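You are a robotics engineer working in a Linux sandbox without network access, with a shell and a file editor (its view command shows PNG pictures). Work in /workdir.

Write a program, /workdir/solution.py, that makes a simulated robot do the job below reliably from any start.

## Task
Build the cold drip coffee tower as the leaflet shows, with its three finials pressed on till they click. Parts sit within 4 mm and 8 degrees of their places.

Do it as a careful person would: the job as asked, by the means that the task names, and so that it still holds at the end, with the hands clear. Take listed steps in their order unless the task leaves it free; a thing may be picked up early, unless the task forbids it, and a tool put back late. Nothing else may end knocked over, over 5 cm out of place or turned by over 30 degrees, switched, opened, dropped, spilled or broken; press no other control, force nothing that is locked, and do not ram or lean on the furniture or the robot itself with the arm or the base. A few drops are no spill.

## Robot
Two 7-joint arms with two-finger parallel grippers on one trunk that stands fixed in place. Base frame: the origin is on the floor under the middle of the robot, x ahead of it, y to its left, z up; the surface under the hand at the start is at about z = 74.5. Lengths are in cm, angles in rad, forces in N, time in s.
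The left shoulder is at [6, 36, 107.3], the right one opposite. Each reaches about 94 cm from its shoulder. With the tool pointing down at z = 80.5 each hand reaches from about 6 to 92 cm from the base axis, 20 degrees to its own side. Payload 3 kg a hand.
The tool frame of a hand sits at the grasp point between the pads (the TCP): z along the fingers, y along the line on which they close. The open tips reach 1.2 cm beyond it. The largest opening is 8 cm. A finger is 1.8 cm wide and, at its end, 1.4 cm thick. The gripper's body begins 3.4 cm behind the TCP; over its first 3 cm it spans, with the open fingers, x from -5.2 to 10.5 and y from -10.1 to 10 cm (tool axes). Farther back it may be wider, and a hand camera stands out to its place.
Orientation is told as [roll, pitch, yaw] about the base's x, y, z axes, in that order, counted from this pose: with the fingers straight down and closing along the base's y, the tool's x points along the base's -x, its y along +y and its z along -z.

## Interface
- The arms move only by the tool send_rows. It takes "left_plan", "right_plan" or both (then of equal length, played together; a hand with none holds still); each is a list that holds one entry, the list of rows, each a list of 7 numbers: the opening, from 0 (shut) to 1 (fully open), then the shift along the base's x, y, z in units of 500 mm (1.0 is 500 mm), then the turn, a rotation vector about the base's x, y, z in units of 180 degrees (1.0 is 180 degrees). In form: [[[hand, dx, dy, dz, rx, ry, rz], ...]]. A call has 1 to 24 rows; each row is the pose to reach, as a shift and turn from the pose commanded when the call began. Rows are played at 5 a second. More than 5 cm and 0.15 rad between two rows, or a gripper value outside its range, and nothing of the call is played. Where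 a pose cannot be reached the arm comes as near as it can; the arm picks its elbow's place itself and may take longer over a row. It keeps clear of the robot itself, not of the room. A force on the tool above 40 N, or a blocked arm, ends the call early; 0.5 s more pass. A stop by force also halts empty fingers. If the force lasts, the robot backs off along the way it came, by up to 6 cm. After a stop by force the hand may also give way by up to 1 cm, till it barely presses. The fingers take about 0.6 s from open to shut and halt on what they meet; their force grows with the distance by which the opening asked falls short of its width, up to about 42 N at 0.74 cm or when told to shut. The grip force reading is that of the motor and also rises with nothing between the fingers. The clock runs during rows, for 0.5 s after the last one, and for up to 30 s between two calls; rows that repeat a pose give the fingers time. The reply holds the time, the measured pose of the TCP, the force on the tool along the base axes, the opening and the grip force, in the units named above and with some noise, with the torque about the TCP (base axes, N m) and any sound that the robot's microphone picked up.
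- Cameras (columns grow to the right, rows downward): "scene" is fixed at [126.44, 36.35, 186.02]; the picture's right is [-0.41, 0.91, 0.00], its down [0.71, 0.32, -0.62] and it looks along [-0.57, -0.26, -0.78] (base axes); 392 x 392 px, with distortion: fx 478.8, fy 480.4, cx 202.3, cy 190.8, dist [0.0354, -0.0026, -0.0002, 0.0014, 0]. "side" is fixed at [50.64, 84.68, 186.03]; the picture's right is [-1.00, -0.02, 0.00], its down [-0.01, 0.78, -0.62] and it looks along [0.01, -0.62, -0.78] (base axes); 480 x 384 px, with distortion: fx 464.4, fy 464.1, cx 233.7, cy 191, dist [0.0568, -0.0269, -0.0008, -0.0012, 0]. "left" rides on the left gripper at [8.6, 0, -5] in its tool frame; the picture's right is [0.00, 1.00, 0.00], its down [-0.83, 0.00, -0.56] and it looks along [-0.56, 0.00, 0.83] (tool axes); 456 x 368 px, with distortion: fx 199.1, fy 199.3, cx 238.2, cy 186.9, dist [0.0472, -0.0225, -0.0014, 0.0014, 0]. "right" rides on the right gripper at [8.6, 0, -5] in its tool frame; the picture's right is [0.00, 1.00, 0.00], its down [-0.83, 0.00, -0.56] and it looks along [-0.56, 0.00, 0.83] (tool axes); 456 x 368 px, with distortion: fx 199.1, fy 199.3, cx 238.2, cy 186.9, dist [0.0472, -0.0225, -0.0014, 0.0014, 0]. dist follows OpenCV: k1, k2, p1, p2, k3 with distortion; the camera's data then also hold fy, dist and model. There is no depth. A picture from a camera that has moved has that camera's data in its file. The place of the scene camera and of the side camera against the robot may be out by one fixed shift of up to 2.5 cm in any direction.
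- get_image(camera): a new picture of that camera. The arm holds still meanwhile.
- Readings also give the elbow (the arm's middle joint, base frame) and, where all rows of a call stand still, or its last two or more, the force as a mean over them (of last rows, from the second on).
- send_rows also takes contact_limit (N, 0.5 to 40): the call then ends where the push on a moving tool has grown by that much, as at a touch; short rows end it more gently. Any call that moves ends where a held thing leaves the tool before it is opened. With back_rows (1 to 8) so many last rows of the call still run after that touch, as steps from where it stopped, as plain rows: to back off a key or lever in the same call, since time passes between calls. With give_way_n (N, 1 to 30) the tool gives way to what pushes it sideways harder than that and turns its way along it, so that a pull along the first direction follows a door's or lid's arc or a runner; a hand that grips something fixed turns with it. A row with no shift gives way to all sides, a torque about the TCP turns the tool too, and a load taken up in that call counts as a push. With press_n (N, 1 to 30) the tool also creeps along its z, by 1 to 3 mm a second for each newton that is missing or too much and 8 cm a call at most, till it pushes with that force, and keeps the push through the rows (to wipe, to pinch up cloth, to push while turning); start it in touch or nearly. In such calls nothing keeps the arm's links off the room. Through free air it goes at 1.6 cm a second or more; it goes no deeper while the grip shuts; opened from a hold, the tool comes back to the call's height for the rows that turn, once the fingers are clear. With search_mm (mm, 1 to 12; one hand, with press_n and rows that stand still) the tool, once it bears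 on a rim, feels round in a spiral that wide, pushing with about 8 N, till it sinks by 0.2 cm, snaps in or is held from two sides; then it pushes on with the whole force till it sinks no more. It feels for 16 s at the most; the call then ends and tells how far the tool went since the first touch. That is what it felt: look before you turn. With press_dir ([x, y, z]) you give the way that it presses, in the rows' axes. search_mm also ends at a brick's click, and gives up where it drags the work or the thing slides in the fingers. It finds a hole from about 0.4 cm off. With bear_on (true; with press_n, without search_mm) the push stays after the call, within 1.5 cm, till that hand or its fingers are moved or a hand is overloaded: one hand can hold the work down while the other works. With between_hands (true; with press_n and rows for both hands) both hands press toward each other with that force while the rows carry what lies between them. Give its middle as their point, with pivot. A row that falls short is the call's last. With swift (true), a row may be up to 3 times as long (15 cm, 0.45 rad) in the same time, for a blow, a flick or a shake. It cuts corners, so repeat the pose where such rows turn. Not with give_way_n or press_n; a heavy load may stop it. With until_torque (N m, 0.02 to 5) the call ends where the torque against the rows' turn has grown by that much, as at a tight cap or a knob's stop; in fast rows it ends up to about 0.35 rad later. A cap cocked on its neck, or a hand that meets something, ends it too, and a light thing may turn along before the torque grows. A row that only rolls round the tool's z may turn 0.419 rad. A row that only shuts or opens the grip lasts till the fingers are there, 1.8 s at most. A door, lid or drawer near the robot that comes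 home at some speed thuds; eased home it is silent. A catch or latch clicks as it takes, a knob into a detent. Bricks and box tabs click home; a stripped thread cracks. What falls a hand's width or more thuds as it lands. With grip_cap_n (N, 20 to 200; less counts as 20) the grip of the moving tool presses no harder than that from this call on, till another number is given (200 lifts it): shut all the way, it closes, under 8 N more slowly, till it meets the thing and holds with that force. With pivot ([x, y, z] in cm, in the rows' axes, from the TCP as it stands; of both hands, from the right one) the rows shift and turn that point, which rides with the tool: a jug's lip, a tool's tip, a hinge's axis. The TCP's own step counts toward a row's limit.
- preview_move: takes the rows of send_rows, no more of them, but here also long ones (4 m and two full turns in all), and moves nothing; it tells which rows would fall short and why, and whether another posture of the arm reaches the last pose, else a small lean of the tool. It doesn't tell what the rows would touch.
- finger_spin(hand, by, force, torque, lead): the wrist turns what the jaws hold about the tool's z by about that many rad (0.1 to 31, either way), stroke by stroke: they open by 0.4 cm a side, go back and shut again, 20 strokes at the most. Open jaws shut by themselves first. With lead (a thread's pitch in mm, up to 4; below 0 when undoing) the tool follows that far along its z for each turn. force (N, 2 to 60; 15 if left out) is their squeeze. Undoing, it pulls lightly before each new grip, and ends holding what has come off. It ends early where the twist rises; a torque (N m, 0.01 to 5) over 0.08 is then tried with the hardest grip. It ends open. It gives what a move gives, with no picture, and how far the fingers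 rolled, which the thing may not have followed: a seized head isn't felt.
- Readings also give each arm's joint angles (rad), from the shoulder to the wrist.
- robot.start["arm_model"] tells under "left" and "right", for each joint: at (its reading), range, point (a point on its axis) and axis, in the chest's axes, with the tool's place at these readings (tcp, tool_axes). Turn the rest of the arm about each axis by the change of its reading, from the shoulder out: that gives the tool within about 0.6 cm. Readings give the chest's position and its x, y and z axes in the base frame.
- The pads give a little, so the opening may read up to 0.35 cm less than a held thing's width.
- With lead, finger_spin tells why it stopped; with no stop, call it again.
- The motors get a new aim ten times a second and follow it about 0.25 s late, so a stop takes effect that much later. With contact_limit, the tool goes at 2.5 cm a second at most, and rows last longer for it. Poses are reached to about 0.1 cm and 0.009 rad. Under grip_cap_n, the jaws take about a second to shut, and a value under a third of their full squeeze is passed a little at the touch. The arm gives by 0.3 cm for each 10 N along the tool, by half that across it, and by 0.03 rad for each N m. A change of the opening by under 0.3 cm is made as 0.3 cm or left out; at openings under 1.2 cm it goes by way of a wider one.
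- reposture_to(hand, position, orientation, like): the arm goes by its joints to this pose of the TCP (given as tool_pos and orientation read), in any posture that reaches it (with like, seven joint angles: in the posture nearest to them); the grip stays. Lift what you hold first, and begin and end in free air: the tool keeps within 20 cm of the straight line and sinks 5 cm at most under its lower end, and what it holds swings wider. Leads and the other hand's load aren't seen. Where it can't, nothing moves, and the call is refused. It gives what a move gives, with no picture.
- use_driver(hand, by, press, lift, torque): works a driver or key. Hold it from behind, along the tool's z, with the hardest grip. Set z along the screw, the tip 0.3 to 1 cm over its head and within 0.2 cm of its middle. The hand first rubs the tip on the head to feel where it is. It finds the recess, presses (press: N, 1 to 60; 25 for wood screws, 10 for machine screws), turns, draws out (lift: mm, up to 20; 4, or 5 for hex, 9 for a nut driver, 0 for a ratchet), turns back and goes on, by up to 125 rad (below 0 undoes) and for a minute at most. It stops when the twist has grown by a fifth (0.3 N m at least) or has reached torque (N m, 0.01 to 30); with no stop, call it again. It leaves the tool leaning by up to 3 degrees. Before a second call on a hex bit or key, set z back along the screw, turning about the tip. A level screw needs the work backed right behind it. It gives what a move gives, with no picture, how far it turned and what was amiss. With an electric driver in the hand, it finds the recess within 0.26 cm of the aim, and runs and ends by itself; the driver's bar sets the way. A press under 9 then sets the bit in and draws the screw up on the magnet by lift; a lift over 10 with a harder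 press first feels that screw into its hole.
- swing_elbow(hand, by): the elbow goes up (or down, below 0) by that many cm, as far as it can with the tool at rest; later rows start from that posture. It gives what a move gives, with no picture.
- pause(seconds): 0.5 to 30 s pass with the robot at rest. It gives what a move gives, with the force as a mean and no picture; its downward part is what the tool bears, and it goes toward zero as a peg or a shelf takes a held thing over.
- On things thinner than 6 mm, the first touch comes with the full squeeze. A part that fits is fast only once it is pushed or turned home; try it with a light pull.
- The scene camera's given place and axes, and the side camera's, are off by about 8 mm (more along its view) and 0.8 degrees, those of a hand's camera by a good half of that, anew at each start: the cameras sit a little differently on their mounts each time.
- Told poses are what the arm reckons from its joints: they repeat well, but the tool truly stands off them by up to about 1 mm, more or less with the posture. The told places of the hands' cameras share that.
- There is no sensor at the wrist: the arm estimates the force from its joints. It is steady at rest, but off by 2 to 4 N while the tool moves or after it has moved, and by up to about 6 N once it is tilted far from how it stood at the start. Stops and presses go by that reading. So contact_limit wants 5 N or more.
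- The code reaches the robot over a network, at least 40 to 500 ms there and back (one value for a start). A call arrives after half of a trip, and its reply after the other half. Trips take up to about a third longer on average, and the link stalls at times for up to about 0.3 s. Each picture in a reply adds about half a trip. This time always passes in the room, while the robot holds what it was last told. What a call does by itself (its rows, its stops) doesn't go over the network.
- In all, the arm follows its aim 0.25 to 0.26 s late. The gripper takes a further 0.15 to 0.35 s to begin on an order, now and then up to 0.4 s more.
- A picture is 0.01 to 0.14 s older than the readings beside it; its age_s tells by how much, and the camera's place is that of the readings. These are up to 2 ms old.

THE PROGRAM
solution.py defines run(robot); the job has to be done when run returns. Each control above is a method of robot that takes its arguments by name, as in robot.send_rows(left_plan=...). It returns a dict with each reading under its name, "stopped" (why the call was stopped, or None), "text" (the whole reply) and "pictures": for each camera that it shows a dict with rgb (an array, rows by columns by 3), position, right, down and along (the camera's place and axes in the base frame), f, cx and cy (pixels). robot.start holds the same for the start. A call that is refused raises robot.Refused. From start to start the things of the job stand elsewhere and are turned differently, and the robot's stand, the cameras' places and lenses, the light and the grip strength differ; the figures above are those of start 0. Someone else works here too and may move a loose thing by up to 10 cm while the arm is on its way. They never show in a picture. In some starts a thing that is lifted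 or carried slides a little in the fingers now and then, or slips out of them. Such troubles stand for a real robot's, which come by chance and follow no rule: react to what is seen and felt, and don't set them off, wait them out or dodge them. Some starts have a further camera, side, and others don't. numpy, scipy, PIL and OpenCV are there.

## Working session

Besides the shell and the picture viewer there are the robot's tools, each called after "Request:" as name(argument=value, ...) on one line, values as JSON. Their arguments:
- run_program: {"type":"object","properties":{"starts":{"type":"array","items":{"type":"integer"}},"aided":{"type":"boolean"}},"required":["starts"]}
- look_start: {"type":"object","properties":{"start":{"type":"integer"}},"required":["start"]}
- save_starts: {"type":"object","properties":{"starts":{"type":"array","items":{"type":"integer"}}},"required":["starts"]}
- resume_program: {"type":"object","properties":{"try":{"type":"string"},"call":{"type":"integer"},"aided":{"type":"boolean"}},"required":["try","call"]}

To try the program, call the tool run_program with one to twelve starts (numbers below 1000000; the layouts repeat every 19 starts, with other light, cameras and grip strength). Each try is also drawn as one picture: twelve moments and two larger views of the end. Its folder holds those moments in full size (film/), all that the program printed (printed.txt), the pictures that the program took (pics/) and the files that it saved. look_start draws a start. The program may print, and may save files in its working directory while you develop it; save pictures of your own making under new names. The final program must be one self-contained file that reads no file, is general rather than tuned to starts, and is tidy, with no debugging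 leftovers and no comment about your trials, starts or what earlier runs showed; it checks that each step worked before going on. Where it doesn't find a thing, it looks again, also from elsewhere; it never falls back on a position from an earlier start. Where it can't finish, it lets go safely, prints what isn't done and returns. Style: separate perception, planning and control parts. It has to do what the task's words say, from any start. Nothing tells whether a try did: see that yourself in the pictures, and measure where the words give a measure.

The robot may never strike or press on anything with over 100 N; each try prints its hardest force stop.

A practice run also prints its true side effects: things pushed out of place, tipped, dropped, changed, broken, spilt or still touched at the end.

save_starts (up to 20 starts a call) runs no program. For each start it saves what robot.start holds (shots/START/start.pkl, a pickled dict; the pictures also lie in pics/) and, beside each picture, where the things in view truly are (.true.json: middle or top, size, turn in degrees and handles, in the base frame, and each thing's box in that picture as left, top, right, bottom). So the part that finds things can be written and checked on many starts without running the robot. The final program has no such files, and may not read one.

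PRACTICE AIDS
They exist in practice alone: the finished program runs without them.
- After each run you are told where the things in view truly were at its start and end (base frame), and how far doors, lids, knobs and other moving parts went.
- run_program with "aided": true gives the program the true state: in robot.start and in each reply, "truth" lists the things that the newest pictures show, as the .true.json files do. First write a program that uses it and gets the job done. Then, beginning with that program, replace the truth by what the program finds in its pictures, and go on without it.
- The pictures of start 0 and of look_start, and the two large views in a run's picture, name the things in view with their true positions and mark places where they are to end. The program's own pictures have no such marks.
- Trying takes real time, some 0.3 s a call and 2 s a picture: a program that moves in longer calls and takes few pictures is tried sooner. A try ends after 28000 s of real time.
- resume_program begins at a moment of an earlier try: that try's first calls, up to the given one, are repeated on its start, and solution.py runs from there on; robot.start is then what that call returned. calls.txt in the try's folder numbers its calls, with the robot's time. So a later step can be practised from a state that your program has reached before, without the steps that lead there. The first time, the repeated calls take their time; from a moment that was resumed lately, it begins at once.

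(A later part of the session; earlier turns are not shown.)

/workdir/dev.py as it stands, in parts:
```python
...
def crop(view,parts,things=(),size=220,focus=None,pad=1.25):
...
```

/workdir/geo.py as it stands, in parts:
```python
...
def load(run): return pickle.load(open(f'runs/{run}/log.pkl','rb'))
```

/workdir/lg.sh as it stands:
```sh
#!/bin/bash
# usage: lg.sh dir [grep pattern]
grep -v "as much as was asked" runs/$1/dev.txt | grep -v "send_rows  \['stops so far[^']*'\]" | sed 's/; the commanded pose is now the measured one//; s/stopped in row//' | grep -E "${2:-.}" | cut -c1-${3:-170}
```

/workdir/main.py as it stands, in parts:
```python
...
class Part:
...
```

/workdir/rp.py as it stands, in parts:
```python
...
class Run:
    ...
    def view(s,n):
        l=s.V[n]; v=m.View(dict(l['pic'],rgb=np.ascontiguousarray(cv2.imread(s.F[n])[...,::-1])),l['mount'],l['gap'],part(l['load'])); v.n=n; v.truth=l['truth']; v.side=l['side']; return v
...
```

Request:
run_program(starts=[30,39,40,42,43,44,46,47,48,52,53,56], aided=true)

```text
start 30: the program ran to its end; ended at 1145 s after 699 calls; force stops 0; side effects: none; picture: runs/027_start30/film.png
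truly, at the start (base frame, cm): drip tower base middle [54.4, 5.7, 76.3], turned -26.0 degrees; drip carafe middle [59.6, 24.3, 79.3], turned -136.0 degrees; short tower post middle [65.9, 32.5, 81.8], turned -89.0 degrees; long tower post middle [69.7, -13.1, 82.4], turned -91.0 degrees; short tower post middle [66.0, 28.0, 81.8], turned -89.0 degrees; long tower post middle [69.6, -17.6, 82.4], turned -91.0 degrees; short tower post middle [66.1, 23.5, 81.8], turned -89.0 degrees; long tower post middle [69.5, -22.1, 82.4], turned -91.0 degrees; tower deck middle [49.2, 39.3, 77.1], turned -89.0 degrees; tower deck middle [52.8, -29.0, 77.1], turned -91.0 degrees; grounds glass middle [68.2, 47.4, 79.9], turned -125.0 degrees; filter stone middle [46.7, 27.1, 79.1], turned 89.0 degrees; water flask middle [71.4, -40.7, 80.4], turned 97.0 degrees; flask lid middle [61.1, -15.5, 77.0], turned -91.0 degrees; finial middle [39.3, -15.5, 75.5], turned 94.0 degrees; finial middle [54.4, -15.2, 76.5], turned -157.0 degrees
truly, at the end (base frame, cm): drip tower base middle [54.4, 5.8, 76.3], turned -26.0 degrees; drip carafe middle [54.5, 5.7, 80.5], turned -151.0 degrees; short tower post middle [48.2, 5.3, 83.0], turned -69.0 degrees; long tower post middle [57.9, 0.6, 94.9], turned -86.0 degrees; short tower post middle [57.1, 11.3, 83.0], turned -88.0 degrees; long tower post middle [48.2, 5.3, 94.9], turned -88.0 degrees; short tower post middle [57.8, 0.6, 83.0], turned -88.0 degrees; long tower post middle [57.2, 11.4, 94.9], turned -88.0 degrees; tower deck middle [54.4, 5.8, 100.6], turned -146.0 degrees; tower deck middle [54.4, 5.8, 87.6], turned 94.0 degrees; grounds glass middle [54.4, 5.7, 89.8], turned -126.0 degrees; filter stone middle [54.4, 5.7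, 92.0], turned 88.0 degrees; water flask middle [54.4, 5.8, 102.9], turned 99.0 degrees; flask lid middle [54.4, 5.8, 109.5], turned -86.0 degrees; finial middle [48.2, 5.3, 102.1], turned 63.0 degrees; finial middle [57.2, 11.4, 102.1], turned -158.0 degrees
The tower is built.

start 39: the program ran to its end; ended at 1055 s after 683 calls; force stops 0; side effects: none; picture: runs/027_start39/film.png
truly, at the start (base frame, cm): drip tower base middle [54.8, 3.6, 76.3], turned -102.0 degrees; drip carafe middle [61.8, 18.6, 79.0], turned 179.0 degrees; short tower post middle [69.6, 31.5, 81.8], turned -89.0 degrees; long tower post middle [67.2, -12.4, 82.4], turned -85.0 degrees; short tower post middle [69.6, 27.0, 81.8], turned -89.0 degrees; long tower post middle [67.6, -16.9, 82.4], turned -85.0 degrees; short tower post middle [69.6, 22.5, 81.8], turned -89.0 degrees; long tower post middle [68.1, -21.4, 82.4], turned -85.0 degrees; tower deck middle [53.0, 38.6, 77.1], turned -89.0 degrees; tower deck middle [52.3, -30.1, 77.1], turned -85.0 degrees; grounds glass middle [69.5, 56.1, 77.3], turned -173.0 degrees; filter stone middle [46.8, 18.2, 78.7], turned -141.0 degrees; water flask middle [73.7, -34.6, 80.4], turned 88.0 degrees; flask lid middle [59.0, -15.7, 77.0], turned -85.0 degrees; finial middle [46.3, -12.1, 76.5], turned 38.0 degrees; finial middle [44.6, -19.5, 76.5], turned -107.0 degrees
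truly, at the end (base frame, cm): drip tower base middle [54.8, 3.6, 76.3], turned -102.0 degrees; drip carafe middle [54.9, 3.6, 80.5], turned -172.0 degrees; short tower post middle [50.7, -1.1, 83.0], turned -170.0 degrees; long tower post middle [50.7, -1.1, 94.9], turned -91.0 degrees; short tower post middle [60.8, 2.4, 83.0], turned -21.0 degrees; long tower post middle [60.8, 2.4, 94.9], turned -94.0 degrees; short tower post middle [52.9, 9.5, 83.0], turned -92.0 degrees; long tower post middle [52.9, 9.5, 95.0], turned -45.0 degrees; tower deck middle [54.9, 3.6, 100.6], turned -101.0 degrees; tower deck middle [54.8, 3.6, 87.6], turned -102.0 degrees; grounds glass middle [54.9, 3.5, 89.8], turned 150.0 degrees; filter stone middle [54.8, 3.6, 92.0], turned -138.0 degrees; water flask middle [54.9, 3.6, 102.9], turned 85.0 degrees; flask lid middle [55.0, 3.5, 109.5], turned -81.0 degrees; finial middle [50.7, -1.1, 102.1], turned 38.0 degrees; finial middle [52.9, 9.5, 102.1], turned -108.0 degrees
The tower is built.

start 40: the program ran to its end; ended at 1184 s after 717 calls; force stops 0; side effects: none; picture: runs/027_start40/film.png
truly, at the start (base frame, cm): drip tower base middle [58.6, 0.5, 76.3], turned 79.0 degrees; drip carafe middle [64.7, 18.5, 79.3], turned 161.0 degrees; short tower post middle [74.2, 27.6, 81.8], turned -91.0 degrees; long tower post middle [73.0, -18.0, 82.4], turned -90.0 degrees; short tower post middle [74.1, 23.1, 81.8], turned -91.0 degrees; long tower post middle [73.0, -22.5, 82.4], turned -90.0 degrees; short tower post middle [74.0, 18.6, 81.8], turned -91.0 degrees; long tower post middle [73.0, -27.0, 82.4], turned -90.0 degrees; tower deck middle [57.9, 35.1, 77.1], turned -91.0 degrees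; tower deck middle [56.5, -34.2, 77.1], turned -90.0 degrees; grounds glass middle [82.7, 31.0, 77.3], turned -130.0 degrees; filter stone middle [49.3, 23.0, 79.1], turned -15.0 degrees; water flask middle [75.6, -43.4, 80.4], turned 113.0 degrees; flask lid middle [66.3, -19.9, 77.0], turned -153.0 degrees; finial middle [58.1, -22.4, 76.5], turned -4.0 degrees; finial middle [59.8, -14.3, 75.5], turned -92.0 degrees
truly, at the end (base frame, cm): drip tower base middle [58.6, 0.5, 76.3], turned 79.0 degrees; drip carafe middle [58.6, 0.5, 80.5], turned 155.0 degrees; short tower post middle [60.6, -5.3, 83.0], turned -95.0 degrees; long tower post middle [60.6, -5.3, 94.9], turned -86.0 degrees; short tower post middle [52.5, 1.8, 83.0], turned -43.0 degrees; long tower post middle [52.5, 1.8, 94.9], turned -87.0 degrees; short tower post middle [62.7, 5.2, 83.0], turned -135.0 degrees; long tower post middle [62.6, 5.2, 94.9], turned -90.0 degrees; tower deck middle [58.6, 0.6, 100.6], turned -161.0 degrees; tower deck middle [58.7, 0.6, 87.6], turned -41.0 degrees; grounds glass middle [58.7, 0.6, 89.8], turned -113.0 degrees; filter stone middle [58.7, 0.6, 92.0], turned -16.0 degrees; water flask middle [58.6, 0.6, 102.9], turned 112.0 degrees; flask lid middle [58.5, 0.6, 109.5], turned -155.0 degrees; finial middle [52.5, 1.8, 102.1], turned -4.0 degrees; finial middle [60.6, -5.3, 102.1], turned -92.0 degrees
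The tower is built.

start 42: the program ran to its end; ended at 1123 s after 713 calls; force stops 0; side effects: none; picture: runs/027_start42/film.png
truly, at the start (base frame, cm): drip tower base middle [57.9, 5.7, 76.3], turned 63.0 degrees; drip carafe middle [62.7, 25.9, 79.3], turned -112.0 degrees; short tower post middle [71.2, 32.4, 81.8], turned -89.0 degrees; long tower post middle [72.1, -13.3, 82.4], turned -89.0 degrees; short tower post middle [71.3, 27.9, 81.8], turned -89.0 degrees; long tower post middle [72.2, -17.8, 82.4], turned -89.0 degrees; short tower post middle [71.4, 23.4, 81.8], turned -89.0 degrees; long tower post middle [72.3, -22.3, 82.4], turned -89.0 degrees; tower deck middle [54.6, 39.2, 77.1], turned -89.0 degrees; tower deck middle [56.0, -29.9, 77.1], turned -89.0 degrees; grounds glass middle [69.5, 43.3, 80.1], turned -89.0 degrees; filter stone middle [50.9, 25.4, 79.1], turned -89.0 degrees; water flask middle [77.5, -29.6, 80.4], turned 100.0 degrees; flask lid middle [64.0, -12.2, 77.0], turned -132.0 degrees; finial middle [57.9, -19.1, 76.5], turned 99.0 degrees; finial middle [56.4, -15.3, 76.5], turned -3.0 degrees
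truly, at the end (base frame, cm): drip tower base middle [63.0, 9.3, 76.3], turned 60.0 degrees; drip carafe middle [63.1, 9.4, 80.5], turned -143.0 degrees; short tower post middle [68.4, 12.4, 83.0], turned -171.0 degrees; long tower post middle [63.0, 3.1, 94.9], turned -87.0 degrees; short tower post middle [57.7, 12.5, 83.0], turned -61.0 degrees; long tower post middle [57.7, 12.5, 94.9], turned -89.0 degrees; short tower post middle [63.0, 3.1, 83.0], turned -97.0 degrees; long tower post middle [68.4, 12.4, 94.9], turned 14.0 degrees; tower deck middle [63.1, 9.4, 100.6], turned -61.0 degrees; tower deck middle [63.1, 9.3, 87.6], turned -60.0 degrees; grounds glass middle [63.2, 9.3, 89.8], turned -92.0 degrees; filter stone middle [63.2, 9.3, 92.0], turned -88.0 degrees; water flask middle [63.2, 9.3, 102.9], turned 108.0 degrees; flask lid middle [63.2, 9.4, 109.5], turned -130.0 degrees; finial middle [68.4, 12.4, 102.1], turned 100.0 degrees; finial middle [57.7, 12.5, 102.1], turned -5.0 degrees
Trying again: the right arm was held up: None
The tower is built.

start 43: the program ran to its end; ended at 1536 s after 851 calls; force stops 0; side effects: none; picture: runs/027_start43/film.png
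truly, at the start (base frame, cm): drip tower base middle [50.7, 9.9, 76.3], turned 75.0 degrees; drip carafe middle [48.9, 30.9, 79.3], turned -90.0 degrees; short tower post middle [63.0, 37.0, 81.8], turned -92.0 degrees; long tower post middle [64.1, -8.8, 82.4], turned -93.0 degrees; short tower post middle [63.0, 32.5, 81.8], turned -90.0 degrees; long tower post middle [63.8, -13.3, 82.4], turned -93.0 degrees; short tower post middle [63.0, 28.0, 81.8], turned -90.0 degrees; long tower post middle [63.6, -17.8, 82.4], turned -93.0 degrees; tower deck middle [46.5, 44.2, 77.1], turned -90.0 degrees; tower deck middle [46.7, -24.1, 77.1], turned -93.0 degrees; grounds glass middle [77.2, 43.9, 77.3], turned 34.0 degrees; filter stone middle [67.5, 54.2, 78.6], turned 61.0 degrees; water flask middle [59.0, -34.7, 80.4], turned -167.0 degrees; flask lid middle [55.5, -10.9, 77.0], turned -93.0 degrees; finial middle [42.8, -7.7, 76.5], turned 127.0 degrees; finial middle [57.0, -3.6, 75.5], turned 164.0 degrees
truly, at the end (base frame, cm): drip tower base middle [50.7, 9.9, 76.3], turned 75.0 degrees; drip carafe middle [50.8, 9.9, 80.5], turned -101.0 degrees; short tower post middle [44.7, 11.5, 83.0], turned -90.0 degrees; long tower post middle [52.3, 3.8, 94.9], turned -86.0 degrees; short tower post middle [55.0, 14.2, 83.0], turned -97.0 degrees; long tower post middle [44.7, 11.5, 94.9], turned -97.0 degrees; short tower post middle [52.3, 3.9, 83.0], turned -87.0 degrees; long tower post middle [55.1, 14.3, 94.9], turned -96.0 degrees; tower deck middle [50.7, 9.9, 100.6], turned -45.0 degrees; tower deck middle [50.7, 9.9, 87.6], turned 75.0 degrees; grounds glass middle [50.8, 9.8, 89.8], turned 89.0 degrees; filter stone middle [50.8, 9.8, 92.0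], turned 60.0 degrees; water flask middle [50.7, 9.9, 102.9], turned -168.0 degrees; flask lid middle [50.6, 10.0, 109.5], turned -94.0 degrees; finial middle [55.1, 14.3, 102.1], turned 127.0 degrees; finial middle [44.7, 11.5, 102.1], turned -125.0 degrees
Trying again: the deck slipped out of the left hand
Trying again: the finial slipped out of the right hand
The tower is built.

start 44: the program ran to its end; ended at 1563 s after 813 calls; force stops 0; side effects: none; picture: runs/027_start44/film.png
truly, at the start (base frame, cm): drip tower base middle [56.6, 11.7, 76.3], turned 27.0 degrees; drip carafe middle [57.7, 30.4, 79.3], turned 34.0 degrees; short tower post middle [65.8, 36.8, 81.8], turned -92.0 degrees; long tower post middle [68.0, -8.0, 82.4], turned -90.0 degrees; short tower post middle [65.7, 32.3, 81.8], turned -92.0 degrees; long tower post middle [68.0, -12.5, 82.4], turned -90.0 degrees; short tower post middle [65.5, 27.8, 81.8], turned -92.0 degrees; long tower post middle [68.0, -17.0, 82.4], turned -90.0 degrees; tower deck middle [49.6, 44.6, 77.1], turned -92.0 degrees; tower deck middle [51.5, -24.2, 77.1], turned -90.0 degrees; grounds glass middle [69.7, 59.9, 77.3], turned -17.0 degrees; filter stone middle [48.3, 30.3, 79.1], turned 159.0 degrees; water flask middle [81.6, -20.3, 77.5], turned 99.0 degrees; flask lid middle [59.5, -10.5, 77.0], turned -90.0 degrees; finial middle [52.0, -8.0, 76.5], turned -90.0 degrees; finial middle [52.9, -12.5, 76.5], turned -114.0 degrees
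truly, at the end (base frame, cm): drip tower base middle [56.7, 11.5, 76.3], turned 26.0 degrees; drip carafe middle [56.7, 11.6, 80.5], turned -3.0 degrees; short tower post middle [62.9, 11.1, 83.0], turned -58.0 degrees; long tower post middle [53.3, 6.4, 94.9], turned -97.0 degrees; short tower post middle [53.3, 6.4, 83.0], turned -126.0 degrees; long tower post middle [62.9, 11.1, 94.9], turned -103.0 degrees; short tower post middle [53.9, 17.1, 83.0], turned -101.0 degrees; long tower post middle [53.9, 17.0, 94.9], turned -119.0 degrees; tower deck middle [56.7, 11.5, 87.6], turned -94.0 degrees; tower deck middle [56.7, 11.4, 100.6], turned -94.0 degrees; grounds glass middle [56.7, 11.6, 89.8], turned 48.0 degrees; filter stone middle [56.8, 11.7, 92.0], turned 158.0 degrees; water flask middle [56.7, 11.4, 102.9], turned -166.0 degrees; flask lid middle [56.7, 11.4, 109.5], turned -88.0 degrees; finial middle [53.9, 17.0, 102.1], turned -89.0 degrees; finial middle [62.9, 11.1, 102.1], turned -113.0 degrees
Trying again: the flask does not go in
The tower is built.

start 46: the program ran to its end; ended at 1315 s after 752 calls; force stops 0; side effects: none; picture: runs/027_start46/film.png
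truly, at the start (base frame, cm): drip tower base middle [37.6, 3.0, 76.3], turned -87.0 degrees; drip carafe middle [41.5, 24.0, 79.3], turned -87.0 degrees; short tower post middle [52.6, 31.2, 81.8], turned -87.0 degrees; long tower post middle [51.6, -13.1, 82.4], turned -91.0 degrees; short tower post middle [52.8, 26.7, 81.8], turned -87.0 degrees; long tower post middle [51.5, -17.6, 82.4], turned -91.0 degrees; short tower post middle [53.1, 22.2, 81.8], turned -87.0 degrees; long tower post middle [51.4, -22.1, 82.4], turned -91.0 degrees; tower deck middle [35.7, 37.4, 77.1], turned -87.0 degrees; tower deck middle [34.7, -28.9, 77.1], turned -91.0 degrees; grounds glass middle [58.6, 38.1, 77.7], turned -5.0 degrees; filter stone middle [32.5, 23.5, 79.1], turned -87.0 degrees; water flask middle [54.8, -28.2, 80.4], turned 72.0 degrees; flask lid middle [44.8, -15.8, 77.0], turned -91.0 degrees; finial middle [28.1, -18.1, 76.5], turned -111.0 degrees; finial middle [29.2, -10.8, 76.5], turned 21.0 degrees
truly, at the end (base frame, cm): drip tower base middle [37.6, 3.0, 76.3], turned -87.0 degrees; drip carafe middle [37.6, 2.8, 80.5], turned -113.0 degrees; short tower post middle [34.2, 8.2, 83.0], turned -99.0 degrees; long tower post middle [34.8, -2.6, 94.9], turned -86.0 degrees; short tower post middle [34.8, -2.6, 83.0], turned -114.0 degrees; long tower post middle [43.8, 3.3, 94.9], turned -93.0 degrees; short tower post middle [43.8, 3.3, 83.0], turned -57.0 degrees; long tower post middle [34.2, 8.2, 94.9], turned -83.0 degrees; tower deck middle [37.6, 2.9, 87.6], turned -87.0 degrees; tower deck middle [37.6, 2.9, 100.6], turned 153.0 degrees; grounds glass middle [37.7, 2.9, 89.8], turned -84.0 degrees; filter stone middle [37.7, 2.9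, 92.0], turned -85.0 degrees; water flask middle [37.7, 2.9, 102.9], turned 71.0 degrees; flask lid middle [37.7, 3.0, 109.5], turned -86.0 degrees; finial middle [34.2, 8.2, 102.1], turned -109.0 degrees; finial middle [34.8, -2.6, 102.1], turned 21.0 degrees
The tower is built.

start 47: the program ran to its end; ended at 1238 s after 732 calls; force stops 0; side effects: none; picture: runs/027_start47/film.png
truly, at the start (base frame, cm): drip tower base middle [39.2, 0.9, 76.3], turned 63.0 degrees; drip carafe middle [43.3, 20.8, 79.3], turned -93.0 degrees; short tower post middle [55.1, 26.6, 81.8], turned -96.0 degrees; long tower post middle [54.9, -17.1, 82.4], turned -94.0 degrees; short tower post middle [54.9, 22.1, 81.8], turned -93.0 degrees; long tower post middle [54.6, -21.6, 82.4], turned -94.0 degrees; short tower post middle [54.6, 17.6, 81.8], turned -93.0 degrees; long tower post middle [54.3, -26.1, 82.4], turned -94.0 degrees; tower deck middle [39.1, 34.8, 77.1], turned -93.0 degrees; tower deck middle [37.3, -32.1, 77.1], turned -94.0 degrees; grounds glass middle [60.9, 28.1, 77.3], turned 21.0 degrees; filter stone middle [27.9, 21.6, 78.6], turned 172.0 degrees; water flask middle [47.8, -25.4, 78.8], turned 14.0 degrees; flask lid middle [45.9, -17.9, 77.0], turned -95.0 degrees; finial middle [27.2, -19.0, 75.5], turned -158.0 degrees; finial middle [39.5, -17.3, 76.5], turned -127.0 degrees
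truly, at the end (base frame, cm): drip tower base middle [39.2, 0.9, 76.3], turned 62.0 degrees; drip carafe middle [39.3, 1.0, 80.5], turned -92.0 degrees; short tower post middle [39.5, -5.3, 83.0], turned -127.0 degrees; long tower post middle [39.5, -5.2, 94.9], turned -87.0 degrees; short tower post middle [33.7, 3.8, 83.0], turned -53.0 degrees; long tower post middle [33.7, 3.8, 94.9], turned -87.0 degrees; short tower post middle [44.5, 4.2, 83.0], turned -158.0 degrees; long tower post middle [44.4, 4.2, 94.9], turned -95.0 degrees; tower deck middle [39.2, 1.0, 100.6], turned -58.0 degrees; tower deck middle [39.3, 0.9, 87.6], turned -58.0 degrees; grounds glass middle [39.3, 0.9, 89.8], turned 55.0 degrees; filter stone middle [39.3, 1.0, 92.0], turned 172.0 degrees; water flask middle [39.2, 1.0, 102.9], turned 54.0 degrees; flask lid middle [39.2, 1.0, 109.5], turned -99.0 degrees; finial middle [44.4, 4.2, 102.1], turned -157.0 degrees; finial middle [39.5, -5.2, 102.1], turned -95.0 degrees
The tower is built.

start 48: the program ran to its end; ended at 1350 s after 809 calls; force stops 0; side effects: none; picture: runs/027_start48/film.png
truly, at the start (base frame, cm): drip tower base middle [45.7, -1.3, 76.3], turned -104.0 degrees; drip carafe middle [49.8, 16.6, 79.3], turned 157.0 degrees; short tower post middle [58.7, 27.2, 81.8], turned -93.0 degrees; long tower post middle [58.0, -18.0, 82.4], turned -90.0 degrees; short tower post middle [58.4, 22.7, 81.8], turned -93.0 degrees; long tower post middle [58.0, -22.5, 82.4], turned -90.0 degrees; short tower post middle [58.2, 18.2, 81.8], turned -93.0 degrees; long tower post middle [58.0, -27.0, 82.4], turned -90.0 degrees; tower deck middle [42.6, 35.3, 77.1], turned -93.0 degrees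; tower deck middle [41.5, -34.2, 77.1], turned -90.0 degrees; grounds glass middle [59.7, 32.8, 79.9], turned -87.0 degrees; filter stone middle [37.7, 18.4, 79.1], turned 167.0 degrees; water flask middle [72.1, -41.7, 77.5], turned 73.0 degrees; flask lid middle [49.5, -20.5, 77.0], turned -90.0 degrees; finial middle [47.5, -13.0, 75.5], turned 19.0 degrees; finial middle [39.3, -20.6, 76.5], turned -90.0 degrees
truly, at the end (base frame, cm): drip tower base middle [45.7, -1.3, 76.3], turned -104.0 degrees; drip carafe middle [45.7, -1.2, 80.5], turned 135.0 degrees; short tower post middle [41.4, -5.8, 83.0], turned -115.0 degrees; long tower post middle [41.4, -5.8, 94.9], turned -87.0 degrees; short tower post middle [51.7, -2.8, 83.0], turned -77.0 degrees; long tower post middle [51.8, -2.7, 94.9], turned -100.0 degrees; short tower post middle [43.9, 4.6, 83.0], turned -93.0 degrees; long tower post middle [43.9, 4.7, 94.9], turned -51.0 degrees; tower deck middle [45.7, -1.3, 100.6], turned -104.0 degrees; tower deck middle [45.7, -1.3, 87.6], turned -104.0 degrees; grounds glass middle [45.7, -1.3, 89.8], turned -89.0 degrees; filter stone middle [45.8, -1.3, 92.0], turned 166.0 degrees; water flask middle [45.8, -1.4, 102.9], turned 56.0 degrees; flask lid middle [45.8, -1.3, 109.5], turned -89.0 degrees; finial middle [41.4, -5.8, 102.1], turned -77.0 degrees; finial middle [51.8, -2.7, 102.1], turned -91.0 degrees
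Trying again: the finial has shifted
Trying again: the deck slipped out of the right hand
The tower is built.

start 52: the program ran to its end; ended at 1463 s after 878 calls; force stops 0; side effects: none; picture: runs/027_start52/film.png
truly, at the start (base frame, cm): drip tower base middle [43.7, 2.7, 76.3], turned 178.0 degrees; drip carafe middle [49.5, 26.8, 79.3], turned -95.0 degrees; short tower post middle [61.6, 32.2, 81.8], turned -95.0 degrees; long tower post middle [58.0, -13.0, 82.4], turned -90.0 degrees; short tower post middle [61.1, 27.7, 81.8], turned -95.0 degrees; long tower post middle [58.0, -17.5, 82.4], turned -90.0 degrees; short tower post middle [60.7, 23.2, 81.8], turned -95.0 degrees; long tower post middle [58.0, -22.0, 82.4], turned -90.0 degrees; tower deck middle [45.8, 40.9, 77.1], turned -95.0 degrees; tower deck middle [41.5, -29.2, 77.1], turned -90.0 degrees; grounds glass middle [61.1, 43.3, 80.1], turned -95.0 degrees; filter stone middle [40.8, 24.3, 79.1], turned 76.0 degrees; water flask middle [71.1, -28.4, 77.5], turned 107.0 degrees; flask lid middle [49.5, -15.5, 77.0], turned -90.0 degrees; finial middle [53.5, -9.4, 75.5], turned 44.0 degrees; finial middle [42.4, -18.0, 76.5], turned 110.0 degrees
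truly, at the end (base frame, cm): drip tower base middle [43.7, 2.7, 76.3], turned 178.0 degrees; drip carafe middle [43.7, 2.7, 80.5], turned -103.0 degrees; short tower post middle [43.5, -3.5, 83.0], turned -132.0 degrees; long tower post middle [43.4, -3.5, 94.9], turned -87.0 degrees; short tower post middle [49.1, 5.7, 83.0], turned -139.0 degrees; long tower post middle [49.2, 5.7, 94.9], turned -97.0 degrees; short tower post middle [38.4, 6.0, 83.0], turned -99.0 degrees; long tower post middle [38.4, 6.0, 94.9], turned -90.0 degrees; tower deck middle [43.7, 2.8, 100.6], turned -62.0 degrees; tower deck middle [43.7, 2.7, 87.6], turned 178.0 degrees; grounds glass middle [43.7, 2.6, 89.8], turned -103.0 degrees; filter stone middle [43.8, 2.6, 92.0], turned 79.0 degrees; water flask middle [43.7, 2.8, 102.9], turned 121.0 degrees; flask lid middle [43.7, 2.8, 109.5], turned -86.0 degrees; finial middle [38.4, 6.0, 102.1], turned 43.0 degrees; finial middle [49.2, 5.7, 102.1], turned 112.0 degrees
Trying again: the finial has been moved
Trying again: the deck slipped out of the left hand
Trying again: the finial slipped out of the left hand
The tower is built.

start 53: the program ran to its end; ended at 1151 s after 748 calls; force stops 0; side effects: none; picture: runs/027_start53/film.png
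truly, at the start (base frame, cm): drip tower base middle [52.6, 9.2, 76.3], turned -103.0 degrees; drip carafe middle [56.4, 29.7, 79.3], turned 67.0 degrees; short tower post middle [65.2, 35.0, 81.8], turned -95.0 degrees; long tower post middle [63.0, -8.0, 82.4], turned -90.0 degrees; short tower post middle [64.8, 30.5, 81.8], turned -95.0 degrees; long tower post middle [63.0, -12.5, 82.4], turned -90.0 degrees; short tower post middle [64.4, 26.0, 81.8], turned -95.0 degrees; long tower post middle [63.0, -17.0, 82.4], turned -90.0 degrees; tower deck middle [49.3, 43.5, 77.1], turned -95.0 degrees; tower deck middle [46.5, -24.2, 77.1], turned -90.0 degrees; grounds glass middle [60.9, 55.3, 77.7], turned 154.0 degrees; filter stone middle [40.0, 29.9, 79.1], turned 146.0 degrees; water flask middle [63.3, -35.4, 80.4], turned 16.0 degrees; flask lid middle [54.5, -10.5, 77.0], turned -90.0 degrees; finial middle [58.5, -3.1, 75.5], turned -10.0 degrees; finial middle [44.4, -14.1, 76.5], turned -93.0 degrees
truly, at the end (base frame, cm): drip tower base middle [52.6, 9.2, 76.3], turned -103.0 degrees; drip carafe middle [52.6, 9.2, 80.5], turned 56.0 degrees; short tower post middle [58.6, 7.8, 83.0], turned -71.0 degrees; long tower post middle [58.6, 7.8, 94.9], turned -84.0 degrees; short tower post middle [48.4, 4.7, 83.0], turned -141.0 degrees; long tower post middle [48.4, 4.7, 94.9], turned -88.0 degrees; short tower post middle [50.8, 15.1, 83.0], turned -104.0 degrees; long tower post middle [50.8, 15.0, 95.0], turned -55.0 degrees; tower deck middle [52.6, 9.2, 87.6], turned -103.0 degrees; tower deck middle [52.6, 9.2, 100.6], turned 137.0 degrees; grounds glass middle [52.6, 9.2, 89.8], turned 90.0 degrees; filter stone middle [52.6, 9.2,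 92.0], turned 146.0 degrees; water flask middle [52.6, 9.2, 102.9], turned 12.0 degrees; flask lid middle [52.7, 9.2, 109.5], turned -91.0 degrees; finial middle [48.4, 4.7, 102.1], turned -132.0 degrees; finial middle [50.8, 15.0, 102.1], turned -93.0 degrees
Trying again: the carafe has shifted
The tower is built.

start 56: the program ran to its end; ended at 1140 s after 744 calls; force stops 0; side effects: none; picture: runs/027_start56/film.png
truly, at the start (base frame, cm): drip tower base middle [49.8, 16.0, 76.3], turned -97.0 degrees; drip carafe middle [50.8, 31.5, 79.3], turned -75.0 degrees; short tower post middle [60.5, 42.2, 81.8], turned -93.0 degrees; long tower post middle [65.6, -4.6, 82.4], turned -96.0 degrees; short tower post middle [60.3, 37.7, 81.8], turned -93.0 degrees; long tower post middle [65.1, -9.1, 82.4], turned -96.0 degrees; short tower post middle [60.1, 33.2, 81.8], turned -93.0 degrees; long tower post middle [64.7, -13.6, 82.4], turned -96.0 degrees; tower deck middle [44.3, 50.1, 77.1], turned -93.0 degrees; tower deck middle [47.5, -19.0, 77.1], turned -96.0 degrees; grounds glass middle [63.5, 48.3, 79.9], turned -83.0 degrees; filter stone middle [42.3, 29.5, 78.6], turned 94.0 degrees; water flask middle [75.7, -28.6, 77.5], turned -114.0 degrees; flask lid middle [56.9, -6.2, 77.0], turned -96.0 degrees; finial middle [45.8, 5.0, 75.5], turned -179.0 degrees; finial middle [44.5, -4.9, 76.5], turned 98.0 degrees
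truly, at the end (base frame, cm): drip tower base middle [49.8, 16.0, 76.3], turned -97.0 degrees; drip carafe middle [49.8, 16.0, 80.5], turned -67.0 degrees; short tower post middle [55.9, 15.3, 83.0], turned -155.0 degrees; long tower post middle [46.0, 11.1, 94.9], turned -96.0 degrees; short tower post middle [46.0, 11.1, 83.0], turned -129.0 degrees; long tower post middle [47.3, 21.7, 95.0], turned -93.0 degrees; short tower post middle [47.3, 21.7, 83.0], turned -99.0 degrees; long tower post middle [55.9, 15.3, 94.9], turned -108.0 degrees; tower deck middle [49.8, 16.0, 87.6], turned -97.0 degrees; tower deck middle [49.8, 16.1, 100.6], turned -97.0 degrees; grounds glass middle [49.7, 16.1, 89.8], turned -82.0 degrees; filter stone middle [49.7, 16.2, 92.0], turned 93.0 degrees; water flask middle [49.9, 16.1, 102.9], turned -89.0 degrees; flask lid middle [49.8, 16.1, 109.5], turned -99.0 degrees; finial middle [55.9, 15.3, 102.1], turned 78.0 degrees; finial middle [47.3, 21.7, 102.1], turned 97.0 degrees
The tower is built.
```

```bash
cd /workdir; for s in 43 48 52; do echo == $s; ./lg.sh 027_start$s "." 200 | grep -B4 -A1 "slipped out" | grep -v confirm; done; echo; ./lg.sh 027_start42 . 260| grep -B5 -A5 -E "FINDTOWER|held up"; ./lg.sh 027_start44 | grep -B36 -A3 "does not go in"
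```

```text
== 43
988s c534 p150 PICK deck left c3.2 seat lean 0 slant 0
996s c538 p151     send_rows  5 (left hand): the held thing left the tool; the commanded pose is now the  [] [49.02, 48.39, 81.18] [0.1, 0.5, -0.1] 2.65
996s c538 p151 MISHAP the deck slipped out of the left hand
1015s c554 p155 search_near deck ['[50.73  9.89 87.54] err[ 0.03 -0.01 -0.06] t0.0/0 s0.72 dyaw0.2', '[46.42 44.23 77.18] err[-0.08 -0.07  0.08] t0.1/0 s0.77 dyaw-0.3']
--
1265s c695 p193 PICK finial right c8.8 seat lean 0 slant 90
1275s c700 p194   gap 1.82 q [-0.09  0.81  0.07  1.56 -0.08  0.77  1.58]
1278s c702 p194     send_rows  10 (right hand): the held thing left the tool; the commanded pose is now th [] [71.0, -31.68, 87.15] [-2.0, -0.4, 0.2] 0.91
1278s c702 p194 MISHAP the finial slipped out of the right hand
1296s c718 p198 search_near finial ['[ 52.13   3.76 102.3 ] err[ -2.97 -10.54   0.2 ] t0.0/0 s0.64', '[ 54.89  14.06 102.3 ] err[-0.21 -0.24  0.2 ] t0.0/0 s0.66', '[ 71.76 -31.48  75.54] err[0.06 0.02
== 48
534s c314 p91 PICK deck right c4.1 seat lean 0 slant 0
542s c318 p92   gap 5.76 q [-0.19  0.15  0.3   2.76 -0.17  0.24  0.81]
545s c320 p92     send_rows  10 (right hand): the held thing left the tool; the commanded pose is now th [] [44.83, -19.85, 87.74] [0.1, 1.5, 1.9] 2.49
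545s c320 p92 MISHAP the deck slipped out of the right hand
562s c336 p96 search_near deck ['[42.77 35.23 77.17] err[ 0.17 -0.07  0.07] t0.2/0 s0.74 dyaw-0.1', '[ 44.71 -26.54  77.83] err[ 0.01  0.06 -0.07] t10.5/10 s0.70 dyaw-0.3']
== 52
900s c537 p153 PICK deck left c3.2 seat lean 0 slant 0
913s c541 p154   gap 5.74 q [-0.61  0.25  0.35  2.59 -0.28  0.33 -0.61]
917s c543 p154     send_rows  13 (left hand): the held thing left the tool; the commanded pose is now the ['heard: thud'] [48.52, 42.78, 97.46] [-0.9, 0.9, -0.6] 0.0
917s c543 p154 MISHAP the deck slipped out of the left hand
934s c557 p158 search_near deck ['[43.79  2.71 87.52] err[ 0.09  0.01 -0.08] t0.0/0 s0.65 dyaw0.8', '[46.11 41.11 77.15] err[-0.09 -0.09  0.05] t0.4/0 s0.75 dyaw-0.5']
--
1101s c658 p184 PICK finial left c5.2 seat lean 0 slant 0
1112s c663 p185   gap 1.88 q [ 0.96  0.59  0.09  1.93 -0.08  0.62 -0.98]
1114s c665 p185     send_rows  4 (left hand): the held thing left the tool; the commanded pose is now the  [] [36.75, -18.25, 87.48] [-0.3, -0.3, 1.3] 0.82
1114s c665 p185 MISHAP the finial slipped out of the left hand
1132s c676 p186   elbow [-0.4  -0.96  1.1   2.84  0.95  1.13 -0.01] [ 0.08 -0.59  0.59  2.9   0.45  0.81  0.36] [ 0.01  0.   -0.01]

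570s c367 p107   confirm [ 72.21 -17.75  82.29] err[ 0.01  0.05 -0.11] t0.0/0 s0.68
570s c367 p107 PICK long post right c2.6 seat lean 0 slant 0
574s c369 p108   confirm [ 72.21 -17.75  82.36] err[ 0.01  0.05 -0.04] t0.0/0 s0.68
578s c371 p108   gap 2.0 q [ 0.1   0.61  0.2   1.63 -0.15  0.92 -1.21]
589s c374 p108     send_rows  ['right hand out of reach, approached as far as the arm can: row 23 (row 23: the arm is stretched; short by 0.6 cm and 0.0 rad)'] [57.77, 19.99, 111.22] [0.5, 0.8, 0.1] 2.0
592s c375 p108 MISHAP the right arm was held up: None
594s c377 p109   load [0. 0. 0.] [ 0. -0.  0.] s0.75
594s c377 p109 PUTBACK False
608s c382 p110   load [0. 0. 0.] [ 0. -0.  0.] s0.76
610s c384 p111   load [0. 0. 0.] [ 0. -0.  0.] s0.75
611s c385 p111   over [ 61.03 -46.04  82.71] err[0.03 0.06 0.01] t0.0/0 s0.75 lean 0
1195s c667 p191   load [0. 0. 0.] [ 0. -0.  0.] s0.66
1195s c667 p191   tower True 0.58 ['[ 56.64  11.71 100.55] err[ 0.04  0.11 -0.05] t0.0/0 s0.74 dyaw1.5']
1197s c669 p192   load [0. 0. 0.] [ 0. -0.  0.] s0.54
1197s c669 p192   tower True 0.61 ['[ 56.64  11.72 100.54] err[ 0.04  0.12 -0.06] t0.0/0 s0.74 dyaw1.5']
1200s c670 p192   over [ 56.63  11.7  107.52] err[-0.17  0.4  -0.18] t0.0/7 s0.54 lean 75
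1204s c671 p192   left 2.46
1221s c672 p192     send_rows  5 (right hand): it sank and bears again, or is held from two sides; the com ['the right tool went since the first touch: [0.41, 0.16, -1.21
1222s c673 p192   over [ 57.04  11.49 104.39] err[ 0.24  0.19 -3.31] t4.5/7 s0.54 lean 71
1224s c674 p192   left 1.29
1241s c675 p192     send_rows  ['the right tool went since the first touch: [0.03, -0.18, -0.06]'] [57.11, 11.6, 108.5] [-4.1, 2.9, 7.1] 5.8
1242s c676 p192   over [ 57.1   11.4  104.07] err[ 0.3   0.1  -3.63] t4.4/7 s0.54 lean 71
1244s c677 p192   left 1.20
1270s c690 p195   load [-0.13 -0.01 -0.88] [-0.   -2.55 -0.  ] s0.43
1270s c690 p195   tower True 0.61 ['[ 56.66  11.51 100.54] err[-0.04  0.01 -0.06] t0.0/0 s0.74 dyaw0.8']
1273s c692 p196   load [0. 0. 0.] [ 0. -0. -0.] s0.46
1273s c692 p196   tower True 0.64 ['[ 56.67  11.49 100.55] err[-0.03 -0.01 -0.05] t0.0/0 s0.74 dyaw0.6']
1273s c692 p196   over [ 56.7   11.5  107.57] err[-0.4   1.   -0.33] t0.0/21 s0.46 lean 77
1278s c693 p196   left 3.37
1295s c694 p196     send_rows  ['the right tool went since the first touch: [-0.14, 0.34, -0.15]'] [56.48, 12.17, 110.43] [-4.2, -1.1, 9.1] 5.8
1296s c695 p196   over [ 56.58  11.82 106.11] err[-0.52  1.32 -1.79] t0.0/21 s0.46 lean 77
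1298s c696 p196   left 3.22
1315s c697 p196     send_rows  ['the right tool went since the first touch: [0.02, 0.58, -0.33]'] [56.53, 12.73, 110.09] [-7.4, -1.0, 9.5] 5.8
1316s c698 p196   over [ 56.79  12.13 105.76] err[-0.31  1.63 -2.14] t3.2/21 s0.46 lean 74
1318s c699 p196   left 2.80
1339s c711 p199   load [ 0.01  0.   -0.4 ] [-0.01 -0.78 -0.05] s0.49
1339s c711 p199   tower True 0.63 ['[ 56.71  11.48 100.55] err[ 0.01 -0.02 -0.05] t0.0/0 s0.74 dyaw0.9']
1342s c713 p200   load [0. 0. 0.] [ 0. -0. -0.] s0.48
1342s c713 p200   tower True 0.64 ['[ 56.71  11.49 100.55] err[ 0.01 -0.01 -0.05] t0.0/0 s0.74 dyaw0.9']
1345s c714 p200   over [ 56.74  11.54 107.56] err[-0.46  1.04 -0.34] t0.0/26 s0.48 lean 78
1348s c715 p200   left 3.22
1365s c716 p200     send_rows  ['the right tool went since the first touch: [0.09, 0.2, -0.26]'] [56.6, 12.19, 110.03] [-3.2, 1.4, 9.8] 5.8
1366s c717 p200   over [ 56.81  11.5  105.86] err[-0.39  1.   -2.04] t2.1/26 s0.48 lean 76
1368s c718 p200   left 2.96
1385s c719 p200     send_rows  ['the right tool went since the first touch: [-0.07, -0.06, -0.19]'] [56.55, 12.09, 109.83] [-3.2, -0.7, 9.4] 5.8
1387s c720 p200   over [ 56.78  11.45 105.71] err[-0.42  0.95 -2.19] t1.9/26 s0.48 lean 76
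1388s c721 p200   left 2.78
1390s c722 p200 MISHAP the flask does not go in
1392s c724 p201   load [0. 0. 0.] [ 0. -0. -0.] s0.46
1392s c724 p201 PUTBACK False
1406s c729 p202   load [0. 0. 0.] [ 0. -0. -0.] s0.40
```

```bash
cd /workdir; ./lg.sh 027_start42 "inspect base|survey"; ./lg.sh 027_start44 | grep -A8 "PICK flask" | head -24; cat > t55.py <<'EOF'
from rp import *
import sys
ims=[]
R=Run('027_start44')
for n in (189,190,191,192,193,194,195,196,199,200):
    v=R.view(n); t=[t for t in v.truth if t['name']=='water flask']; print(n,t and (t[0]['centre'],t[0]['tilt']))
    p=m.Part(v.load.kind,v.tool@v.load.pose)
    im=crop(v,[p],size=330,focus=p,pad=1.1); cv2.putText(im,str(n),(3,15),0,.5,(0,255,0)); ims.append(im)
cv2.imwrite('v/a.png',np.vstack([np.hstack(ims[i:i+5]) for i in (0,5)]))
EOF
OMP_NUM_THREADS=1 python t55.py
```

```text
77s c60 p18 survey 74.5 [('deck', 0.8), ('base', 0.77), ('deck', 0.71), ('long ', 0.69), ('short', 0.68), ('short', 0.64), ('long ', 0.61), ('long ', 0.59), ('short', 0.5
110s c70 p21 inspect base 3 [63.04  9.42 76.21] err[ 0.04  0.12 -0.09] t0.0/0 s0.61 dyaw-0.4 moved 6.2
1111s c625 p180 PICK flask right c10.2 rest lean 0 slant 90
1115s c627 p181   confirm [ 81.6  -20.27  77.5 ] err[-0.    0.03 -0.  ] t90.0/90 s0.60
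1120s c629 p181   gap 5.9 q [ 0.14  1.02  0.11  1.15 -0.11  0.98  0.1 ]
1128s c633 p182   load [0. 0. 0.] [-0.  0.  0.] s0.53
1131s c635 p183   load [0. 0. 0.] [-0.  0.  0.] s0.52
1133s c636 p183   over [ 57.99 -40.97  78.73] err[-0.01  0.03  0.13] t90.2/90 s0.52 lean 2
1136s c637 p183   left 0.01
1140s c639 p183 PUTBY flask [ 58.04 -40.98  77.51] [1.   0.01 0.  ]
1155s c649 p186 inspect flask 3 [ 58.   -41.12  77.48] err[-0.1  -0.02 -0.02] t90.0/90 s0.68 moved 0.1
--
1159s c652 p187 PICK flask right c6.0 seat lean 15 slant 75
1164s c654 p188   confirm [ 58.01 -41.13  77.49] err[-0.09 -0.03 -0.01] t90.0/90 s0.68
1169s c656 p188   gap 5.92 q [-0.55  0.63  0.49  1.92 -0.38  0.95 -2.98]
1195s c667 p191   load [0. 0. 0.] [ 0. -0.  0.] s0.66
1195s c667 p191   tower True 0.58 ['[ 56.64  11.71 100.55] err[ 0.04  0.11 -0.05] t0.0/0 s0.74 dyaw1.5']
1197s c669 p192   load [0. 0. 0.] [ 0. -0.  0.] s0.54
1197s c669 p192   tower True 0.61 ['[ 56.64  11.72 100.54] err[ 0.04  0.12 -0.06] t0.0/0 s0.74 dyaw1.5']
1200s c670 p192   over [ 56.63  11.7  107.52] err[-0.17  0.4  -0.18] t0.0/7 s0.54 lean 75
1204s c671 p192   left 2.46
--
1438s c748 p207 PICK flask right c7.6 seat lean 47 slant 45
1442s c750 p208   confirm [ 57.69 -40.4   77.41] err[-0.01  0.   -0.09] t90.0/90 s0.60
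1447s c752 p208   gap 5.9 q [-0.1   0.93  0.    1.3   0.06  1.72 -0.29]
1470s c762 p211   load [0. 0. 0.] [0. 0. 0.] s0.68
189 ([56.8, 1.3, 94.3], 1)
190 ([56.9, 11.3, 109.6], 7)
191 ([56.8, 11.3, 107.7], 7)
192 ([69.7, 3.8, 95.2], 23)
193 ([58.5, -4.3, 92.8], 24)
194 ([57.2, 10.2, 109.9], 23)
195 ([57.1, 10.5, 107.9], 21)
196 ([66.8, 0.5, 95.5], 27)
199 ([57.2, 10.5, 107.9], 26)
200 ([57.3, 10.2, 109.8], 31)
```

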